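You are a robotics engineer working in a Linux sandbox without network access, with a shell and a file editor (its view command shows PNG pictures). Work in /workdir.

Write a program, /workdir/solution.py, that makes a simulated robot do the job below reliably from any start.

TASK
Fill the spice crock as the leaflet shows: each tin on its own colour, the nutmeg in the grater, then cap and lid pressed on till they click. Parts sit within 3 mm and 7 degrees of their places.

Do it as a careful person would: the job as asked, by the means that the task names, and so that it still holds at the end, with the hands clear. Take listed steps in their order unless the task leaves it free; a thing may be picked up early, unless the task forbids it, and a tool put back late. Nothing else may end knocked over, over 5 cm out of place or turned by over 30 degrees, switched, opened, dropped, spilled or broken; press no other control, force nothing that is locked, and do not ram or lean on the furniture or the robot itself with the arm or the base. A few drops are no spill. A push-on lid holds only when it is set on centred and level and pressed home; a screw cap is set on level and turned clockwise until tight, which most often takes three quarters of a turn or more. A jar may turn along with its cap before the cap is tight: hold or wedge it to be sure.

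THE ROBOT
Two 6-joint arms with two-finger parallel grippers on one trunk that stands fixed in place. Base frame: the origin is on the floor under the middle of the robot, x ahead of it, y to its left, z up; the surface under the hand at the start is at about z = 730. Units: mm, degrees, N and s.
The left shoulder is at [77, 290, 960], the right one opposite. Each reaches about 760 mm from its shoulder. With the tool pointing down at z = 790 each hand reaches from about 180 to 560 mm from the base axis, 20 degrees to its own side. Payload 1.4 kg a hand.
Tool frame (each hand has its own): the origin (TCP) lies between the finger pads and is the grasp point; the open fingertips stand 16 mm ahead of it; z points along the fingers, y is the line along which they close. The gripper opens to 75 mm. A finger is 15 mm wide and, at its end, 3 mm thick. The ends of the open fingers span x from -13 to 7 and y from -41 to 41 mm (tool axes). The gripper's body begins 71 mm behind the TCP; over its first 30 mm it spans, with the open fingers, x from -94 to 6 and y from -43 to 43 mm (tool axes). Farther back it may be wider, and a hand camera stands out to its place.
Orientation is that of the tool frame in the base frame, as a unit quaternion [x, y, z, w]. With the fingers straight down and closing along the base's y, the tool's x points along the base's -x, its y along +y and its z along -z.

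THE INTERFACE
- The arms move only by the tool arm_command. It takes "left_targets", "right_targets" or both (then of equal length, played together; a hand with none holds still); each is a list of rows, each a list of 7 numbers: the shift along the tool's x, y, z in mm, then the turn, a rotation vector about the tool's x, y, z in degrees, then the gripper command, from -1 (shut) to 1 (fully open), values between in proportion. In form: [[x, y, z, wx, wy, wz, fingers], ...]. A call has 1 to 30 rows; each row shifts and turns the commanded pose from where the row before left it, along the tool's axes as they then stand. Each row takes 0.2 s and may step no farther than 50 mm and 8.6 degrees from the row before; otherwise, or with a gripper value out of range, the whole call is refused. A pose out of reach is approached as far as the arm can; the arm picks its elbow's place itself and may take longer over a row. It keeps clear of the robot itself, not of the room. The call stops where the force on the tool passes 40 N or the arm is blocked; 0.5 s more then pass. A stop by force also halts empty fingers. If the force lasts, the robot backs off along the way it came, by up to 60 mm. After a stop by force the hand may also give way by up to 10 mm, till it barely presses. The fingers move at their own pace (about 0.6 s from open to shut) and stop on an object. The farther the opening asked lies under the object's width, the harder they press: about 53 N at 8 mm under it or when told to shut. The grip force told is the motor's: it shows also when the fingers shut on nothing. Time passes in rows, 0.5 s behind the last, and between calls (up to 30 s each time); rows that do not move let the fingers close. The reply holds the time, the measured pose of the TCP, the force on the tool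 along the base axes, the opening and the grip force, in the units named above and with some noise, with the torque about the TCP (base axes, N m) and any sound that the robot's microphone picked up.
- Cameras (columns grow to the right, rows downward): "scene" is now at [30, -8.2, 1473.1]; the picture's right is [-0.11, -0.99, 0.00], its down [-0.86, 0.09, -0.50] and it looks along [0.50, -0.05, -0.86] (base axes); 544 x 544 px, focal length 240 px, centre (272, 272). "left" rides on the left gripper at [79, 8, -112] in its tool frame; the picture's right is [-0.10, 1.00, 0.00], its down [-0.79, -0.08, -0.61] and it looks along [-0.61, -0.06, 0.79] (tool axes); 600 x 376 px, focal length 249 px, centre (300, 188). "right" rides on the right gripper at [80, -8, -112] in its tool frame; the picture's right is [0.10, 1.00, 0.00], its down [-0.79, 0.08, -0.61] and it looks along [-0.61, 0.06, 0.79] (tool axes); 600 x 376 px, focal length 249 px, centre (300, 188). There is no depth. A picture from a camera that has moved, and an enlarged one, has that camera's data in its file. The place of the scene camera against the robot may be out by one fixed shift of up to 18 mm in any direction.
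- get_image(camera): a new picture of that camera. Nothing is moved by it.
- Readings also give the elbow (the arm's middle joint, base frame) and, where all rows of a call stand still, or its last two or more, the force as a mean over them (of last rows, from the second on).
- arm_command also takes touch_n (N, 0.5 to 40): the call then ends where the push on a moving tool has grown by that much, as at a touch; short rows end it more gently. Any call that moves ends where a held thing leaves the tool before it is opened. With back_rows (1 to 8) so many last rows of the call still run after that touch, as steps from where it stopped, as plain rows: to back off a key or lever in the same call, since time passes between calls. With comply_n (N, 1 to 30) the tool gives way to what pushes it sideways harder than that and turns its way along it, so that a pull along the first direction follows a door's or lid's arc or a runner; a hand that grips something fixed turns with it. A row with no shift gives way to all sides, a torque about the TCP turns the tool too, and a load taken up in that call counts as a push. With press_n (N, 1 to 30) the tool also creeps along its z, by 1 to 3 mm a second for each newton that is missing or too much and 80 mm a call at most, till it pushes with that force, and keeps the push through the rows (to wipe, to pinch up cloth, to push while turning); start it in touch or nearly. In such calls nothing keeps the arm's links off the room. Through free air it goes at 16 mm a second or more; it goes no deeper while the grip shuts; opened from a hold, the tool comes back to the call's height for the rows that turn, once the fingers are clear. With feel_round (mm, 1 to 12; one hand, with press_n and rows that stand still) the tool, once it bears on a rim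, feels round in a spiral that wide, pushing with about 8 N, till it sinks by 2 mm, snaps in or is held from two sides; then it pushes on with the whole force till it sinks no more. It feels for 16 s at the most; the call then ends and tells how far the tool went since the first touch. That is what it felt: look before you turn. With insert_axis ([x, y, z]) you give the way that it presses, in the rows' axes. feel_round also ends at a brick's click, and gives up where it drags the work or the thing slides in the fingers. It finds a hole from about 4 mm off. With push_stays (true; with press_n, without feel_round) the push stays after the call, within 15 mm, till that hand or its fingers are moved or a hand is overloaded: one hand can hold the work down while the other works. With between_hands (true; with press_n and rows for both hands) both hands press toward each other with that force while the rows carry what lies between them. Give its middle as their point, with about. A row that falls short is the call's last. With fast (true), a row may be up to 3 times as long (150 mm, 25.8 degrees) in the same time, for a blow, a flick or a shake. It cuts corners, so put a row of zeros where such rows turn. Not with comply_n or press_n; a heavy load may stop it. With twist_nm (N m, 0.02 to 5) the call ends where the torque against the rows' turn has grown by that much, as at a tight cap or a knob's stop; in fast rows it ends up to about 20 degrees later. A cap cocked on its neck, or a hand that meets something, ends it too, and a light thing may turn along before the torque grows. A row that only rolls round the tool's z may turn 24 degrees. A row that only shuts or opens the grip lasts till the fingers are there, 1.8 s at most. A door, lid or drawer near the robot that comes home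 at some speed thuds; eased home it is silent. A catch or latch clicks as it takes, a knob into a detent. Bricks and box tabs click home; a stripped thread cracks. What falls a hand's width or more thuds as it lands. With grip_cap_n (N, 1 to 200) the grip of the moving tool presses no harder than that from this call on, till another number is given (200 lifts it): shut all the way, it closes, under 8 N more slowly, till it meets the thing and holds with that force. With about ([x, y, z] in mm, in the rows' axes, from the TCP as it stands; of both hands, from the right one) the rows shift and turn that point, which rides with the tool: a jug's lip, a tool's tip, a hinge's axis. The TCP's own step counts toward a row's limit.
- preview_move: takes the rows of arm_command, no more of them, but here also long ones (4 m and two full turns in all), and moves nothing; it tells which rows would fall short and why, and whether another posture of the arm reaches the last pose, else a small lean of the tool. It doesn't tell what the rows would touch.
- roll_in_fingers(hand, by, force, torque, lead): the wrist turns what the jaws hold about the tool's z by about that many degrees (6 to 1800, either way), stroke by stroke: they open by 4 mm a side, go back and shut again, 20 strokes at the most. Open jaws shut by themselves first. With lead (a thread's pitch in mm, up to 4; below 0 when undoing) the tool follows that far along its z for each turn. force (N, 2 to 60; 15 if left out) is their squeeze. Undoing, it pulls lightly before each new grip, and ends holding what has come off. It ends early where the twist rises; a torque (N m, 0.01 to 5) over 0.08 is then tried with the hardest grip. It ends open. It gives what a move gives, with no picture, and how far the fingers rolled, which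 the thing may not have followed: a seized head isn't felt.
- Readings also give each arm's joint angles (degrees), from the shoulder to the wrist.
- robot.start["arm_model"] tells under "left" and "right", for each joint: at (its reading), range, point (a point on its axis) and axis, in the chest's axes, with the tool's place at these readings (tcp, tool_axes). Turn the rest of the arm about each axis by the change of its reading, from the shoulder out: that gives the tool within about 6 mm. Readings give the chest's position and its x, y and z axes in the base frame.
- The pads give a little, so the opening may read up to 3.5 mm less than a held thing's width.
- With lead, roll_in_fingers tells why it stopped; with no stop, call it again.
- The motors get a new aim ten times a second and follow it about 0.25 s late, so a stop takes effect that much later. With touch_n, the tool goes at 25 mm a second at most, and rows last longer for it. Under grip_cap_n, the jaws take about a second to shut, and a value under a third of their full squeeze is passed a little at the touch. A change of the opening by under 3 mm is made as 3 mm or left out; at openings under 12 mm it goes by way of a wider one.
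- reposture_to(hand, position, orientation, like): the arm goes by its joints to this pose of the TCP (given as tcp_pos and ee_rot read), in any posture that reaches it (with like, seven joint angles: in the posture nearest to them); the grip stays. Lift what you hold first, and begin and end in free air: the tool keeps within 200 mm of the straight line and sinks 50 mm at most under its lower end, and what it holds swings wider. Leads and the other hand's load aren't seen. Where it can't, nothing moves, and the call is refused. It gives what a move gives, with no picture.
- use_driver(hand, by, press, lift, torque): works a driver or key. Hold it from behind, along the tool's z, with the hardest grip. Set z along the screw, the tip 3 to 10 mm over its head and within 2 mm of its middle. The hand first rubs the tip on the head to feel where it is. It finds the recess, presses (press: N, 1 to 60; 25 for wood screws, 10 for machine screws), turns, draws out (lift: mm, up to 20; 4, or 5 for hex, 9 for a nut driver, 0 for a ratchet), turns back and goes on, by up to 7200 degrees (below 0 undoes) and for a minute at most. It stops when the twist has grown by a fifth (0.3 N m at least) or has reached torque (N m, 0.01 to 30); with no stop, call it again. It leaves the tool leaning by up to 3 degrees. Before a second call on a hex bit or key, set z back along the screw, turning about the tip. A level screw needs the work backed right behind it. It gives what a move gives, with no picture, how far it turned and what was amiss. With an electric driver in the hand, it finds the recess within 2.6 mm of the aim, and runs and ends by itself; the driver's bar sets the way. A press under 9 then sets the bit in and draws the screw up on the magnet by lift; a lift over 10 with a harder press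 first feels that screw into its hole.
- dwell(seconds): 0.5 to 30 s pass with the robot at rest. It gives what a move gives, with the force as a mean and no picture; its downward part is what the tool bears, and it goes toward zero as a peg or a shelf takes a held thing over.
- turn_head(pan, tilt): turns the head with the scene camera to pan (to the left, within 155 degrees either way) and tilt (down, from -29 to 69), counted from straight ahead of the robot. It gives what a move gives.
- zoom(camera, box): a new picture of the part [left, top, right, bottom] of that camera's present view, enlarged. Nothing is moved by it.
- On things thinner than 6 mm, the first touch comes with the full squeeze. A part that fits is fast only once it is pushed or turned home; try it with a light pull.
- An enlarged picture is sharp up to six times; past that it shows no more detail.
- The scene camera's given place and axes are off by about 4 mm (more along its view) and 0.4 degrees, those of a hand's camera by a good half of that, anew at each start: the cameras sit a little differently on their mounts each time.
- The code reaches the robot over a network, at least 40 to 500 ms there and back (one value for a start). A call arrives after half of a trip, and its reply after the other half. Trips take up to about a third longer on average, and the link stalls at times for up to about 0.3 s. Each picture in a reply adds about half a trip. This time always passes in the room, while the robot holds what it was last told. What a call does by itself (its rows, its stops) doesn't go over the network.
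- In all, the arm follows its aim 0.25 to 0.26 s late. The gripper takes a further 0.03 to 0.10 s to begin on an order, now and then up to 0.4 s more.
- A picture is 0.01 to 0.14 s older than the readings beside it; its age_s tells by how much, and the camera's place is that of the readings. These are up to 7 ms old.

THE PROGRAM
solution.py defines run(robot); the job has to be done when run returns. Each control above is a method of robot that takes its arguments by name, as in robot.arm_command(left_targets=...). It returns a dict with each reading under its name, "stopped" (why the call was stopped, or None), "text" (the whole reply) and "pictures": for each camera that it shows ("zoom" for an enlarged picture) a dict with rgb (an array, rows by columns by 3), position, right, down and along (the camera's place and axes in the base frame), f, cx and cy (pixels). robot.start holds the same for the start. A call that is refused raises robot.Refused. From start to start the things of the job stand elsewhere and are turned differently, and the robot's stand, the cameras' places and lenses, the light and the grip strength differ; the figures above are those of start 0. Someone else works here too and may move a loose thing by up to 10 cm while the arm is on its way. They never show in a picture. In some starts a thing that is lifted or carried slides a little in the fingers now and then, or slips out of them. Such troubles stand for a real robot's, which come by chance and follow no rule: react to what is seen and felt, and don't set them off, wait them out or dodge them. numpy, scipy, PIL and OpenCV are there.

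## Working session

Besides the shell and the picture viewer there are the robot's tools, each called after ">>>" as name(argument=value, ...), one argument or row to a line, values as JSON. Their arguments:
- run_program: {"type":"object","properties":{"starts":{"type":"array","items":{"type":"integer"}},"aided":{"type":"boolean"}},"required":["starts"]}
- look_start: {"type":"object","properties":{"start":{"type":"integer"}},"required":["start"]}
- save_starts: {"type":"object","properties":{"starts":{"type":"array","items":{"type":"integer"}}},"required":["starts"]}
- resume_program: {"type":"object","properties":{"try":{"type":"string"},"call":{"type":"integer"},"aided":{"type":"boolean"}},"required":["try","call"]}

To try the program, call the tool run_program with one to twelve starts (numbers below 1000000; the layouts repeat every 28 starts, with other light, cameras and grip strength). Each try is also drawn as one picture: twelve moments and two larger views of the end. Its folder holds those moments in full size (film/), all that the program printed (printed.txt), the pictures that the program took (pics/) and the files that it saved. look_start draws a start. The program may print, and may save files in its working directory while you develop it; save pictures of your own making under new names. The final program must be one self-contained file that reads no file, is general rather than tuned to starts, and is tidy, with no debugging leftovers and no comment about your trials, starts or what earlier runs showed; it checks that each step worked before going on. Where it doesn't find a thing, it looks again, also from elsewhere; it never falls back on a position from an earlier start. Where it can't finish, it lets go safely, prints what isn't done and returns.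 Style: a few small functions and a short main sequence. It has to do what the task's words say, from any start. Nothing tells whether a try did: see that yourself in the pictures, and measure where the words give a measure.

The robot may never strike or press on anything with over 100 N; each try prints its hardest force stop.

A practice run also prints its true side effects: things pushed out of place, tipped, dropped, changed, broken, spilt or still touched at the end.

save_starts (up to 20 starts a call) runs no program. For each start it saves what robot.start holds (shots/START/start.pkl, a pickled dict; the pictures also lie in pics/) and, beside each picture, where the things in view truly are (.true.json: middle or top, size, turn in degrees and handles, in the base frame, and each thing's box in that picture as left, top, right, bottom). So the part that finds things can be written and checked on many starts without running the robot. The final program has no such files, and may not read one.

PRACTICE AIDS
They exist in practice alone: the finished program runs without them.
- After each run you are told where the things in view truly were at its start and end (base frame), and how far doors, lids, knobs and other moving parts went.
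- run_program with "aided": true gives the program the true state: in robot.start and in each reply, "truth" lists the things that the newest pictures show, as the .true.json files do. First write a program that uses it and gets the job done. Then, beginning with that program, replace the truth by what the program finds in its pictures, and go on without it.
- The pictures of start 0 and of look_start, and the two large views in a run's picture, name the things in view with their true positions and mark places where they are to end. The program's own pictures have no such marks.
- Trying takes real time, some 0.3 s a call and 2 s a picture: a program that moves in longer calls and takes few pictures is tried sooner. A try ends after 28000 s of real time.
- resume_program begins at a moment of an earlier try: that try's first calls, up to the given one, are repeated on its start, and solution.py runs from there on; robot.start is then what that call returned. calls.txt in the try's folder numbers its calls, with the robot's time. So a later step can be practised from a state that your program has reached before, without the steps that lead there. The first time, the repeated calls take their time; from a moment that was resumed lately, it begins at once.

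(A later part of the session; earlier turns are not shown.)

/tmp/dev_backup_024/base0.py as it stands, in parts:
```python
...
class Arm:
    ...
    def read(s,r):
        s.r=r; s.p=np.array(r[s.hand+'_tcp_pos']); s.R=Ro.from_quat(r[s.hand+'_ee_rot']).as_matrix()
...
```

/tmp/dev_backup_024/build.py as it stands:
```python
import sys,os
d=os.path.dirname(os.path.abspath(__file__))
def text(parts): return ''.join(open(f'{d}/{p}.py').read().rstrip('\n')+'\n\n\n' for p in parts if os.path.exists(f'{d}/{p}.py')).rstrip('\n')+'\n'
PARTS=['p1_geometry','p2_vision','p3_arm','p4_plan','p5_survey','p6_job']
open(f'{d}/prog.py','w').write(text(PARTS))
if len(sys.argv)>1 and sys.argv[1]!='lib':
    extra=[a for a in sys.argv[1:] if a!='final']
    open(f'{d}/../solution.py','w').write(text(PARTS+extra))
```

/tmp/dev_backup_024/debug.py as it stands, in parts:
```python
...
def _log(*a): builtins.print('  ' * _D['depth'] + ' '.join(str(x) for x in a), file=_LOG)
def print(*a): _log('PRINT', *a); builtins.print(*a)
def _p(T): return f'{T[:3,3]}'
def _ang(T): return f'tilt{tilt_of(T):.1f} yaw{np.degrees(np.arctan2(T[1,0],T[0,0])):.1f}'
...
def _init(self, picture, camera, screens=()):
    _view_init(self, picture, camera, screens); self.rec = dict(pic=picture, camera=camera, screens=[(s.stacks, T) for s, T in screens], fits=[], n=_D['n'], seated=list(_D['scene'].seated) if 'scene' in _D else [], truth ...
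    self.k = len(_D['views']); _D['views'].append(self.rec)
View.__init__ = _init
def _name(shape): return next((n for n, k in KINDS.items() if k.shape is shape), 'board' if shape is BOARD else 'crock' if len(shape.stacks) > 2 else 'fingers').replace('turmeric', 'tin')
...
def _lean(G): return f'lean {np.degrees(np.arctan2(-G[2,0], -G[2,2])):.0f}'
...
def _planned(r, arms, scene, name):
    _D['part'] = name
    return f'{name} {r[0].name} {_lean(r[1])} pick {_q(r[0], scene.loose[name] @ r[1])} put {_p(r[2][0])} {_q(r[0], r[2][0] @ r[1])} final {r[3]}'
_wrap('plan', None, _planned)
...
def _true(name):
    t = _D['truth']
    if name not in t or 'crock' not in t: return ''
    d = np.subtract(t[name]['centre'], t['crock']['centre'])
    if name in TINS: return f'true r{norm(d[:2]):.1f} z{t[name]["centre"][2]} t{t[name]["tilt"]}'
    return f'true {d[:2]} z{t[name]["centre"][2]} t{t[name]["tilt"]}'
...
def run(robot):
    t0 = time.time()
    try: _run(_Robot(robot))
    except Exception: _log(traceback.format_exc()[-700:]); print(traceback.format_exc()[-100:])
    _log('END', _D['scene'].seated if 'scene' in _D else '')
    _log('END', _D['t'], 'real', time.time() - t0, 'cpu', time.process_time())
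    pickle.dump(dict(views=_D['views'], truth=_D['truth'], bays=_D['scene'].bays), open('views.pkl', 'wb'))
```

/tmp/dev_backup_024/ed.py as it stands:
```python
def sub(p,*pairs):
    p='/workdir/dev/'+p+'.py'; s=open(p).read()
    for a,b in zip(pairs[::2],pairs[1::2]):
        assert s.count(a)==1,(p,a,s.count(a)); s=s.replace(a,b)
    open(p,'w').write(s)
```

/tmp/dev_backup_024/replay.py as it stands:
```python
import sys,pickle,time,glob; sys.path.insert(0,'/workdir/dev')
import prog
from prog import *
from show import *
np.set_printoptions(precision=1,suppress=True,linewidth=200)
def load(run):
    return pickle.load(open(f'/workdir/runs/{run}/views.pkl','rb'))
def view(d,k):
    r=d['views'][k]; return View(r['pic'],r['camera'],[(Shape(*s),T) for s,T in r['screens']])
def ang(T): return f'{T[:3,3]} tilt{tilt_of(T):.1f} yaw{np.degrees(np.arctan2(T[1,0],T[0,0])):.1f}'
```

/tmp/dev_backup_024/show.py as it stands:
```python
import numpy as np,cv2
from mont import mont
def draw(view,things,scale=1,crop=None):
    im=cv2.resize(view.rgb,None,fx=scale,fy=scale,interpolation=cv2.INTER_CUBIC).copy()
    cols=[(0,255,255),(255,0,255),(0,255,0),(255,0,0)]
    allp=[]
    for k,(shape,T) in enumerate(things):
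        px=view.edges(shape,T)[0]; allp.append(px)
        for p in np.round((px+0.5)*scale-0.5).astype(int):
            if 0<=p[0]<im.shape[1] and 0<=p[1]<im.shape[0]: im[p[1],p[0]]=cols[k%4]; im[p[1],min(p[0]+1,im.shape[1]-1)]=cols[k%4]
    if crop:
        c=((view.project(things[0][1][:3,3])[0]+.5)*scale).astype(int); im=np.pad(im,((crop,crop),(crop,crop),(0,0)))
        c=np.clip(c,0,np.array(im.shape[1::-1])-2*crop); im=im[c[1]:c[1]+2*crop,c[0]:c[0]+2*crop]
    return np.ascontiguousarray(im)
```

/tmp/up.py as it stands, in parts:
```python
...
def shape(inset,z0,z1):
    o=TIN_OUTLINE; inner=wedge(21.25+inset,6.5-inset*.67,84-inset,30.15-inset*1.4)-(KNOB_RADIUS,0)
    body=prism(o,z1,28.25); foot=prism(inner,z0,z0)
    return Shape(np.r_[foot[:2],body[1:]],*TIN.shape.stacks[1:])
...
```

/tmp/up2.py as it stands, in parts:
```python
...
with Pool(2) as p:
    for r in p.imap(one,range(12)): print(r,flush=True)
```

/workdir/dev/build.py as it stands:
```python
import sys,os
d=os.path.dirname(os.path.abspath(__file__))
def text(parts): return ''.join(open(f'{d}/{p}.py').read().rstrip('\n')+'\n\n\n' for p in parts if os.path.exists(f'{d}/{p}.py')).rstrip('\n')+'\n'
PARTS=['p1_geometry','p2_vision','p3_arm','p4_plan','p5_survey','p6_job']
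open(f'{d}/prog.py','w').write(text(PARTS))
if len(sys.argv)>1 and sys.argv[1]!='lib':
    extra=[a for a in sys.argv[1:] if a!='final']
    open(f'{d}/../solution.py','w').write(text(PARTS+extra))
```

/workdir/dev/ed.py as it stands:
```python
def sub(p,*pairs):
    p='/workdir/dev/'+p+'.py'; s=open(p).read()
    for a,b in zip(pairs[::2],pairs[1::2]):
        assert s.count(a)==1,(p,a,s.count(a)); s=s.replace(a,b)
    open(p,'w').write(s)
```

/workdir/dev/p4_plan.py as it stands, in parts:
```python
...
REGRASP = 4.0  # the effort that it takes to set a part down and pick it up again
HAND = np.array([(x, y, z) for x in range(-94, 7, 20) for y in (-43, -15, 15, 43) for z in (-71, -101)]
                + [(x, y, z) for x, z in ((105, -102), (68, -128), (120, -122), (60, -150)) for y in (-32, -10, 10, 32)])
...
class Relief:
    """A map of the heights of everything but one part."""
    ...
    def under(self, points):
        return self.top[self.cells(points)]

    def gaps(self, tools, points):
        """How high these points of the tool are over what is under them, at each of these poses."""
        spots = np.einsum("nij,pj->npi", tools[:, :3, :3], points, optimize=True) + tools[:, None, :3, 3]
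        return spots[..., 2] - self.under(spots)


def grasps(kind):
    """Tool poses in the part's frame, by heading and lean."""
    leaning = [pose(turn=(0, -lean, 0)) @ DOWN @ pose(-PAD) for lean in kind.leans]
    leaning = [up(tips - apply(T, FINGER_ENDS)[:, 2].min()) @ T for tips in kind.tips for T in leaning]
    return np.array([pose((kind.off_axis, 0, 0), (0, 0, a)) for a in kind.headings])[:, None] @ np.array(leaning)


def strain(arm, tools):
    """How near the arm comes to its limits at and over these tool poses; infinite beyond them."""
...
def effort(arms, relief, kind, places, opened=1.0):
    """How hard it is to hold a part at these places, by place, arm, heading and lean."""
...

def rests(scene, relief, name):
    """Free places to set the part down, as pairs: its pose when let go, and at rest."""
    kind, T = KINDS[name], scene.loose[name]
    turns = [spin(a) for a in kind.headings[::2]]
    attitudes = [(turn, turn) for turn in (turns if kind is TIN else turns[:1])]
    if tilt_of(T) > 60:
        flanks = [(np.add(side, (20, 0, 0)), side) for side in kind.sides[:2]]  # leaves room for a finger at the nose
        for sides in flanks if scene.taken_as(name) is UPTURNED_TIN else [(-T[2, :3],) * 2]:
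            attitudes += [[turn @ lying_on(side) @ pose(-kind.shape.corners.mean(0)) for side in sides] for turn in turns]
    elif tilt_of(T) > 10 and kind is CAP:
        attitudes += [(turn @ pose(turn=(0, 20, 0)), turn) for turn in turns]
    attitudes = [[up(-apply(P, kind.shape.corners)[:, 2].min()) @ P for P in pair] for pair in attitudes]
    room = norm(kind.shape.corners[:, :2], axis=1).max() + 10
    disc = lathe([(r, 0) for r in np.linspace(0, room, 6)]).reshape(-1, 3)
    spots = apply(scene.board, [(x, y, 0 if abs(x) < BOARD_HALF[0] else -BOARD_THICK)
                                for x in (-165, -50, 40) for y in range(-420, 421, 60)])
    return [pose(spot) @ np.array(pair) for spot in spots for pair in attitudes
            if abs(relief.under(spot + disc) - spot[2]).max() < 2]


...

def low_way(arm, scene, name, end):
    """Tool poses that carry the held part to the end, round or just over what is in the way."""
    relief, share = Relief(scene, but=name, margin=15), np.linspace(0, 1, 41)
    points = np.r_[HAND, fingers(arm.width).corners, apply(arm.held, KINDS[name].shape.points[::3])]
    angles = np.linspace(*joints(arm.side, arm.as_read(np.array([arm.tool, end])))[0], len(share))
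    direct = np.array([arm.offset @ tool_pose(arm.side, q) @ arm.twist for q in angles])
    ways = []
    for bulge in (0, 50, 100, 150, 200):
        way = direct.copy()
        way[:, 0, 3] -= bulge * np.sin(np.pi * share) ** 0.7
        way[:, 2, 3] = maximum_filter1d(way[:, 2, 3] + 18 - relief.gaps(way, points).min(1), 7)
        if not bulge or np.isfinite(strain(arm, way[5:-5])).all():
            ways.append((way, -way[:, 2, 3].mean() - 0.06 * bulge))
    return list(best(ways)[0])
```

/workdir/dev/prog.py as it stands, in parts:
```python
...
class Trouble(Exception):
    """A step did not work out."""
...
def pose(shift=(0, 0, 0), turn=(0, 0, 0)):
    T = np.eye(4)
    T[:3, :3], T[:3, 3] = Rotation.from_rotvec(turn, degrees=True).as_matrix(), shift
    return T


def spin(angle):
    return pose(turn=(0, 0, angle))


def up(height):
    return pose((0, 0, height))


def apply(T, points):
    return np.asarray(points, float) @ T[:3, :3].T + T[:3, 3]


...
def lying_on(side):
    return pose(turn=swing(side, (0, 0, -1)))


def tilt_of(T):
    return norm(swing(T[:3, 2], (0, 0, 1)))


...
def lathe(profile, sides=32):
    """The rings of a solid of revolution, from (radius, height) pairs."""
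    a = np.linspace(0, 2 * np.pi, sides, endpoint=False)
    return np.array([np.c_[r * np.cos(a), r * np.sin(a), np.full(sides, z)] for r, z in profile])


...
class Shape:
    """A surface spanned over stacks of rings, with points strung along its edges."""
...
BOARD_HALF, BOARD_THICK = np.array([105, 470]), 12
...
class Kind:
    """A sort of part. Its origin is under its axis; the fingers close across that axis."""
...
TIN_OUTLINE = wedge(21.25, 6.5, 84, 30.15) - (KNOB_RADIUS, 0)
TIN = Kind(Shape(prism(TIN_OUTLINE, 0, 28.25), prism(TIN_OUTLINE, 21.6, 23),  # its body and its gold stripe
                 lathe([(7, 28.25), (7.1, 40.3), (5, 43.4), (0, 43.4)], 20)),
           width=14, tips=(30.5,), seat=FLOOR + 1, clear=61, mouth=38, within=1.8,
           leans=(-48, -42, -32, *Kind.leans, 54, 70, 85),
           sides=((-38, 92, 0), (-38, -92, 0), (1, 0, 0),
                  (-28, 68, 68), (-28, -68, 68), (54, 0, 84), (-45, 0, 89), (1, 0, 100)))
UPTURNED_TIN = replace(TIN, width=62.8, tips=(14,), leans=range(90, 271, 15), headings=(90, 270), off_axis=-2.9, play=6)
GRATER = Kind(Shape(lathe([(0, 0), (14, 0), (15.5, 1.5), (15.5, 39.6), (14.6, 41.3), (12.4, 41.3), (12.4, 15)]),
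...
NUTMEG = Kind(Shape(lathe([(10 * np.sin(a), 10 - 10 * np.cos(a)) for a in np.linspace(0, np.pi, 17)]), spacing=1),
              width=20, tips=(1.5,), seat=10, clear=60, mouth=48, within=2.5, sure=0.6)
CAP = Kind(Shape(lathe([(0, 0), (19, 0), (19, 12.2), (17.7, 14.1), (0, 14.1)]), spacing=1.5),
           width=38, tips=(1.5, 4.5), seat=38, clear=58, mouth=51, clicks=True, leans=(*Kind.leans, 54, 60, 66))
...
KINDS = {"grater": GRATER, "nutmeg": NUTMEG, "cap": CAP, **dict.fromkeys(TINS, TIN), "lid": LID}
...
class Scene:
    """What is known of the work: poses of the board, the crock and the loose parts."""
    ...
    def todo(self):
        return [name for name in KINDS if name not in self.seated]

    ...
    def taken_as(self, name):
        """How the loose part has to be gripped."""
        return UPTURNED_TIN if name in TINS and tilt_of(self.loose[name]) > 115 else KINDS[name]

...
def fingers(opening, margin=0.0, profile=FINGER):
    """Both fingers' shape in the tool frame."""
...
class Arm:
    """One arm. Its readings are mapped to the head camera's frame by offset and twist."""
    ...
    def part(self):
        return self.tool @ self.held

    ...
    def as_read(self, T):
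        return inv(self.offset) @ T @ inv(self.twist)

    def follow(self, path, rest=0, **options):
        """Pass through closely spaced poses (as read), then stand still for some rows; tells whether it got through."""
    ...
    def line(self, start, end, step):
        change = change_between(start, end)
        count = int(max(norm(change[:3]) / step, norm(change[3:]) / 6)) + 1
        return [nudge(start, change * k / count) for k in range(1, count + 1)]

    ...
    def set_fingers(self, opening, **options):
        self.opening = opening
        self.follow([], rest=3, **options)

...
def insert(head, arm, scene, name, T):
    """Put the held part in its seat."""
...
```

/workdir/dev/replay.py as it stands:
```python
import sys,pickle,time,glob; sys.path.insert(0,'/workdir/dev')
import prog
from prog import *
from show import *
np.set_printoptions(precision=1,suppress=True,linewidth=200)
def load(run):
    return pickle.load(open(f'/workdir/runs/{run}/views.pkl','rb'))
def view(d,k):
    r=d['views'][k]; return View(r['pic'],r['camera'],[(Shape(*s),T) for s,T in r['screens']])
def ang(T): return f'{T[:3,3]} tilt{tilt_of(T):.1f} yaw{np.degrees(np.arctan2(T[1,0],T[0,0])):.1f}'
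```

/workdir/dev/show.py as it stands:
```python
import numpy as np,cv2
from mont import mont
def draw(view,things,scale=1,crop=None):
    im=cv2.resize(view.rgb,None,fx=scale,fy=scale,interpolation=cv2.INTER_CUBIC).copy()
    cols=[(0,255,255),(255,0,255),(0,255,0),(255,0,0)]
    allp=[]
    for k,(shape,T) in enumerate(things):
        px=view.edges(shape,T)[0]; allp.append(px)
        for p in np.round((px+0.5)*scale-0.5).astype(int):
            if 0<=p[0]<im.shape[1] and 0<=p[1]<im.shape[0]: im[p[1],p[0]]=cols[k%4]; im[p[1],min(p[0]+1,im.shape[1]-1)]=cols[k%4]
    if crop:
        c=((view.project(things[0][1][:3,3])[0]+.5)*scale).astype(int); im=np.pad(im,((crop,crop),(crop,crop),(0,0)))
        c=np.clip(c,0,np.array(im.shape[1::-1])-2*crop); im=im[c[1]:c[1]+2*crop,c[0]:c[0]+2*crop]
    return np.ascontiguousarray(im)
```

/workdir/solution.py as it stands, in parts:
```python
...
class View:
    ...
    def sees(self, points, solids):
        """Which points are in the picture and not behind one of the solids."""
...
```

```bash
cd /workdir/dev; cat > /tmp/up4.py <<'E'
import sys; sys.path.insert(0,'/workdir/dev')
from replay import *
class R: start=pickle.load(open('/workdir/shots/0/start.pkl','rb'))
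d=load('024_start99')
b,c,bays,loose,seated=d['views'][78]['scene']
for i in range(0,12):
    sc=Scene(b,c,bays,dict(loose),seated); arms=(Arm(R,'left',1),Arm(R,'right',-1)); rng=np.random.default_rng(i)
    for a in arms: a.offset=pose((0,0,b[2,3]-742))
    rel=Relief(sc,but='bay',margin=1)
    while True:
        T=pose((rng.uniform(330,570),rng.uniform(-450,0),0))@spin(rng.uniform(0,360))@lying_on(TIN.sides[3+i%5])
        p=apply(T,TIN.shape.points); u=rel.under(p)
        if np.ptp(u)<2: break
    sc.loose['bay']=T=up(u.max()-p[:,2].min())@T
    if i==0: sc.loose['bay']=T=pose((490,-142,782))@spin(198)@lying_on(TIN.sides[4])
    rel=Relief(sc,but='bay'); free=np.array(rests(sc,rel,'bay'))
    e=effort(arms,rel,UPTURNED_TIN,[T])[0]; p=effort(arms,rel,UPTURNED_TIN,free[:,0]).min(0)
    G=grasps(UPTURNED_TIN); hand=np.r_[HAND, fingers(75).points[::9], fingers(69).corners]
    print(i,ang(T)); 
    for h in (0,1):
        s=np.minimum(strain(arms[1],T@G[h]),strain(arms[0],T@G[h])); g=rel.gaps(T@G[h],hand).min(1)
        print('   ',' '.join(f'{l}:{gg:.0f}/{ss:.0f}' for l,gg,ss in zip(UPTURNED_TIN.leans,g,s) if np.isfinite(ss)))
print(p[1])
E
OMP_NUM_THREADS=1 python3 /tmp/up4.py
```

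```text
0 [ 490. -142.  782.] tilt132.8 yaw160.0
    
    150:7/3 165:7/0 180:8/1 195:-29/1 210:-87/2
1 [ 438.8 -389.7  781.6] tilt132.8 yaw107.1
    
    135:6/0 150:7/0 165:7/0 180:8/0 195:-9/1
2 [ 433.8 -148.8  787.5] tilt147.3 yaw-27.8
    195:6/3 210:4/0 225:1/1 240:-10/2 255:-49/2
    
3 [ 445.  -378.1  789.3] tilt153.2 yaw84.4
    
    180:10/0 195:8/0 210:3/0 225:-5/0
4 [ 455.3 -161.5  791.8] tilt179.4 yaw158.1
    255:-109/4
    165:27/3 180:30/0 195:27/0 210:24/0 225:21/0 240:-11/1 255:-57/2
5 [523.2 -86.4 781.6] tilt132.8 yaw-136.5
    180:-11/0 195:-40/0 210:-90/0
    165:-87/5
6 [332.1  -9.6 769.6] tilt132.8 yaw-100.3
    210:-5/0 225:7/0 240:-58/0 255:-110/0 270:-149/0
    120:3/3
7 [ 442.3 -313.6  787.5] tilt147.3 yaw-79.8
    180:8/1 195:6/0 210:4/0 225:1/0 240:-10/0
    
8 [ 435.1 -282.3  789.3] tilt153.2 yaw-141.5
    195:-19/1 210:-9/0 225:-24/1 240:-69/0 255:-93/0 270:-88/0
    120:-44/4 135:-27/3 150:-22/3 165:-18/4
9 [ 516.6 -127.8  791.8] tilt179.4 yaw149.5
    
    195:27/0 210:24/0 225:5/0 240:-52/0 255:-86/1
10 [ 454.3 -304.9  781.6] tilt132.8 yaw139.7
    90:-51/5
    225:-2/1 240:1/0 255:2/0 270:0/1
11 [ 519.1 -148.3  781.6] tilt132.8 yaw146.5
    
    165:7/0 180:8/0 195:-35/1 210:-87/1
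[[1.1 1.1 1.4 3.4 inf inf inf inf inf inf 1.4 1.1 1.1]
 [1.1 1.1 1.4 3.4 inf inf inf inf inf inf 1.4 1.1 1.1]]
```

```bash
cd /workdir/dev; python3 - <<'E'
import re
p='p4_plan.py'; s=open(p).read()
a=s.index('def rests('); b=s.index('def low_way(')
new='''def rest_attitudes(kind, T):
    """The ways to set down a part that now lies as T does, as pairs: when it is let go, and at rest."""
    turns, ways = [spin(a) for a in np.arange(0, 360, 22.5)], []
    if kind is UPTURNED_TIN:  # it is let go nose up, which leaves room for the finger there
        ways = [(np.add(side, (20, 0, 30)), side) for side in TIN_FLANKS] + [(side, side) for side in TIN_SHOULDERS]
    elif tilt_of(T) > 60:
        ways = [(-T[2, :3], -T[2, :3])]
    elif tilt_of(T) > 10 and kind is CAP:
        ways = [((0.36, 0, -1), (0, 0, -1))]
    pairs = [(turn, turn) for turn in (turns if kind.shape is TIN.shape else turns[:1])]
    pairs += [[turn @ lying_on(side) @ pose(-kind.shape.corners.mean(0)) for side in way] for way in ways for turn in turns]
    return [[up(-apply(P, kind.shape.corners)[:, 2].min()) @ P for P in pair] for pair in pairs]


def rests(scene, relief, name):
    """Free places to set the part down, as pairs: its pose when let go, and at rest."""
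    kind = scene.taken_as(name)
    pairs = np.array(rest_attitudes(kind, scene.loose[name]))
    room = norm(kind.shape.corners[:, :2], axis=1).max() + 10
    disc = lathe([(r, 0) for r in np.linspace(0, room, 6)]).reshape(-1, 3)
    spots = apply(scene.board, [(x, y, 0 if abs(x) < BOARD_HALF[0] else -BOARD_THICK)
                                for x in (-165, -50, 40) for y in range(-420, 421, 60)])
    return [pair for spot in spots if abs(relief.under(spot + disc) - spot[2]).max() < 2 for pair in pose(spot) @ pairs]


def plan(arms, scene, name):
    """The arm and the grasp for the part's next move, the place where it ends, and whether that is its seat."""
    if name not in scene.loose:
        raise Trouble(f"the {name} is not to be seen")
    kind, taken, relief = KINDS[name], scene.taken_as(name), Relief(scene, but=name)
    seat = scene.crock @ (up(kind.mouth) if kind is NUTMEG else scene.seat(name))
    places, onward = np.array([[seat, seat]]), np.zeros(1)
    pick = effort(arms, relief, taken, [scene.loose[name]])[0]
    puts = {grip: 1.5 * effort(arms, relief, grip, [seat], opened=0.5) for grip in {kind, taken}}

    def finishing(grip):
        """The effort from each grasp on, by way of each place. A round part may be put down at any heading."""
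        return (puts[grip] if kind is TIN else puts[grip].min(2, keepdims=True)) + onward[:, None, None, None]

    if (pick + finishing(taken)).min() > REGRASP + 1 and (free := rests(scene, relief, name)):
        places, onward = np.r_[places, free], np.r_[0, np.full(len(free), np.inf)]
        picks = {grip: effort(arms, relief, grip, places[1:, 1]) for grip in puts}
        puts = {grip: np.r_[puts[grip], effort(arms, relief, grip, places[1:, 0])] for grip in puts}
        for _ in range(5):
            onward[1:] = REGRASP + np.min([(picks[grip] + finishing(grip).min(0)).min((1, 2, 3)) for grip in puts], 0)
    total = pick + finishing(taken)
    if not np.isfinite(total.min()):
        scene.mistaken.append((name, scene.loose[name]))
        raise Trouble(f"no grasp takes the {name} to its seat")
    place, arm, heading, lean = np.unravel_index(total.argmin(), total.shape)
    turn = 0 if kind is TIN else kind.headings[puts[kind][place, arm, :, lean].argmin()] - kind.headings[heading]
    return arms[arm], grasps(taken)[heading, lean], places[place] @ spin(turn), place == 0


'''
open(p,'w').write(s[:a]+new+s[b:])
import sys; from ed import sub
sub('p1_geometry',
'''           sides=((-38, 92, 0), (-38, -92, 0), (1, 0, 0),
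                  (-28, 68, 68), (-28, -68, 68), (54, 0, 84), (-45, 0, 89), (1, 0, 100)))
''','''           sides=(*TIN_FLANKS, *TIN_SHOULDERS, (1, 0, 0), (54, 0, 84), (-45, 0, 89), (1, 0, 100)))
''',
'''TIN = Kind(Shape(prism''','''TIN_FLANKS, TIN_SHOULDERS = ((-38, 92, 0), (-38, -92, 0)), ((-28, 68, 68), (-28, -68, 68))
TIN = Kind(Shape(prism''')
E
sed -i 's/TIN.sides\[3+i%5\]/TIN.sides[(2,3,5,6,7)[i%5]]/; s/range(12)/range(24)/' /tmp/up2.py; python3 build.py lib; OMP_NUM_THREADS=1 python3 /tmp/up2.py
```

```text
0.45 [ 490.1 -141.9  781.9] tilt133.5 yaw160.0 r 22/17>43/11 t108 | l 42/0>48/0 t0 | l 32/0>32/0 t0. 25s 362MB
[ 438.8 -389.7  781.6] tilt132.8 yaw107.1 r 16/16>29/11 t108 | l 42/0>48/0 t0 | l 32/0>32/0 t0. 8s 262MB
[ 433.8 -148.8  787.5] tilt147.3 yaw-27.8 r 43/33>43/-11 t108 | r 42/-0>48/0 t0 | l 32/0>32/0 t0. 8s 269MB
[ 445.  -378.1  789.3] tilt153.2 yaw84.4 r 39/27>43/11 t108 | l 42/-0>48/0 t0 | l 32/0>32/0 t0. 7s 269MB
[ 455.3 -161.5  791.8] tilt179.4 yaw158.1 r 45/-1>29/11 t108 | l 48/-0>42/0 t0 | l 32/0>32/0 t0. 7s 269MB
[523.2 -86.4 781.6] tilt132.8 yaw-136.5 FAIL 5s 362MB
[332.1  -9.6 769.6] tilt132.8 yaw-100.3 l 16/-16>29/-11 t108 | l 42/-0>48/0 t0 | l 32/0>32/-0 t0. 8s 269MB
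[ 442.3 -313.6  787.5] tilt147.3 yaw-79.8 r 43/33>43/-11 t108 | r 42/-0>48/0 t0 | l 32/0>32/0 t0. 8s 362MB
[ 435.1 -282.3  789.3] tilt153.2 yaw-141.5 FAIL 6s 269MB
[ 516.6 -127.8  791.8] tilt179.4 yaw149.5 r 30/-1>43/11 t108 | l 42/-0>48/0 t0 | l 32/0>32/0 t0. 8s 362MB
[ 454.3 -304.9  781.6] tilt132.8 yaw139.7 r 34/16>11/11 t108 | r 42/0>48/0 t0 | l 32/0>32/0 t0. 8s 269MB
[ 519.1 -148.3  781.6] tilt132.8 yaw146.5 r 34/16>34/16 t133 | l 22/-16>16/-11 t108 | l 48/0>42/0 t0 | l 32/0>32/0 t0. 14s 362MB
[ 520.3 -152.3  787.5] tilt147.3 yaw100.4 r 43/-33>43/11 t108 | l 42/-0>48/0 t0 | l 32/0>32/0 t0. 8s 269MB
[ 349.8 -252.8  777.3] tilt153.2 yaw114.4 FAIL 5s 269MB
[ 536.4 -161.4  791.8] tilt179.4 yaw17.4 r 30/-1>43/11 t108 | l 42/-0>48/0 t0 | l 32/0>32/0 t0. 8s 362MB
[ 439.7 -322.6  781.6] tilt132.8 yaw-92.0 r 16/-16>29/-11 t108 | l 48/-0>42/0 t0 | l 32/0>32/0 t0. 8s 269MB
[ 424.8 -324.9  781.6] tilt132.8 yaw-54.0 r 22/-16>16/-11 t108 | l 48/0>42/0 t0 | l 32/0>32/0 t0. 8s 362MB
[ 418.3 -353.3  787.5] tilt147.3 yaw-41.1 r 43/33>43/-11 t108 | r 42/-0>48/0 t0 | l 32/0>32/0 t0. 8s 269MB
[ 425.8 -127.2  789.3] tilt153.2 yaw-78.9 l 39/-27>43/-11 t108 | l 42/0>48/0 t0 | l 32/0>32/0 t0. 8s 362MB
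[ 428.3 -174.   791.8] tilt179.4 yaw76.9 r 1/-1>47/16 t133 | l 22/-16>16/-11 t108 | l 48/0>42/0 t0 | l 32/0>32/0 t0. 14s 269MB
[ 437.7 -161.9  781.6] tilt132.8 yaw135.4 r 22/16>16/11 t108 | l 48/-0>42/0 t0 | l 32/0>32/0 t0. 8s 362MB
[ 517.5 -177.4  781.6] tilt132.8 yaw-142.5 r 34/-16>11/-11 t108 | l 48/0>42/0 t0 | l 32/0>32/0 t0. 7s 362MB
[ 417.9 -360.3  787.5] tilt147.3 yaw-148.1 FAIL 5s 269MB
[ 496.5 -161.3  789.3] tilt153.2 yaw-133.7 FAIL 4s 362MB
```

```bash
cd /workdir/dev; cat build.py; cat > inject.py <<'E'
_rng = np.random.default_rng(); _dropped = set(); _skipped = set()
_carry = carry
def carry(arm, scene, name, T):
    if name in _dropped or _rng.random() > {'nutmeg': .3}.get(name, .6): return _carry(arm, scene, name, T)
    _dropped.add(name); end = T @ inv(arm.held)
    way = [arm.as_read(P) for P in (arm.tool, *low_way(arm, scene, name, end), end)]
    path = [P for a, b in zip(way, way[1:]) for P in arm.line(a, b, 20)]
    share = min(1, _rng.uniform(.15, 1.15)); arm.goal, arm.parked = end, False
    arm.follow(path[:max(1, int(share * len(path)))])
    _log(f'DROP {name} at {share:.2f}', _p(arm.part), f'{arm.part[2,3]-scene.floor:.0f} high', 'crock', _p(scene.crock))
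    arm.set_fingers(min(75, arm.kind.width + 5)); arm.set_fingers(0)
    raise Trouble('DROP')
_fill = fill
def fill(head, arms, scene):
    while True:
        try: return _fill(head, arms, scene)
        except Trouble as e:
            name = scene.todo[0]; _log('PRINT Skipped', name, _D['truth'].get(name))
            _skipped.add(name); KINDS[name] = KINDS.pop(name)
            if scene.todo[0] in _skipped or scene.todo[0] == 'lid': raise
E
python3 - <<'E'
from ed import sub
p='debug.py'; s=open(p).read()
s=s.replace("bays=_D['scene'].bays)","bays=_D['scene'].bays if 'scene' in _D else None)")
s=s.replace("'cpu', time.process_time())","'cpu', time.process_time(), 'MB', __import__('resource').getrusage(0).ru_maxrss // 1024)")
s=s.replace("    return f'{name} {r[0].name} {_lean(r[1])}","    return f'{name} {_true(name)} seen {_ang(scene.loose[name])} {r[0].name} {_lean(r[1])}")
s=s.replace("len(_D['views']); _D['views'].append(self.rec)","len(_D['views']); _D['views'].append(self.rec)\n    self.rec['pic'] = {**picture, 'rgb': cv2.imencode('.png', picture['rgb'])[1]}")
open(p,'w').write(s)
p='replay.py'; s=open(p).read()
s=s.replace("    return pickle.load(open(f'/workdir/runs/{run}/views.pkl','rb'))","    d=pickle.load(open(f'/workdir/runs/{run}/views.pkl','rb'))\n    for v in d['views']:\n        if v['pic']['rgb'].ndim<3: v['pic']['rgb']=cv2.imdecode(v['pic']['rgb'],1)\n    return d")
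open(p,'w').write(s)
E
```

```text
import sys,os
d=os.path.dirname(os.path.abspath(__file__))
def text(parts): return ''.join(open(f'{d}/{p}.py').read().rstrip('\n')+'\n\n\n' for p in parts if os.path.exists(f'{d}/{p}.py')).rstrip('\n')+'\n'
PARTS=['p1_geometry','p2_vision','p3_arm','p4_plan','p5_survey','p6_job']
open(f'{d}/prog.py','w').write(text(PARTS))
if len(sys.argv)>1 and sys.argv[1]!='lib':
    extra=[a for a in sys.argv[1:] if a!='final']
    open(f'{d}/../solution.py','w').write(text(PARTS+extra))
```

```bash
cd /workdir
python3 dev/build.py debug inject; python3 -c "import ast;ast.parse(open('solution.py').read())"
```

```text
(no output)
```

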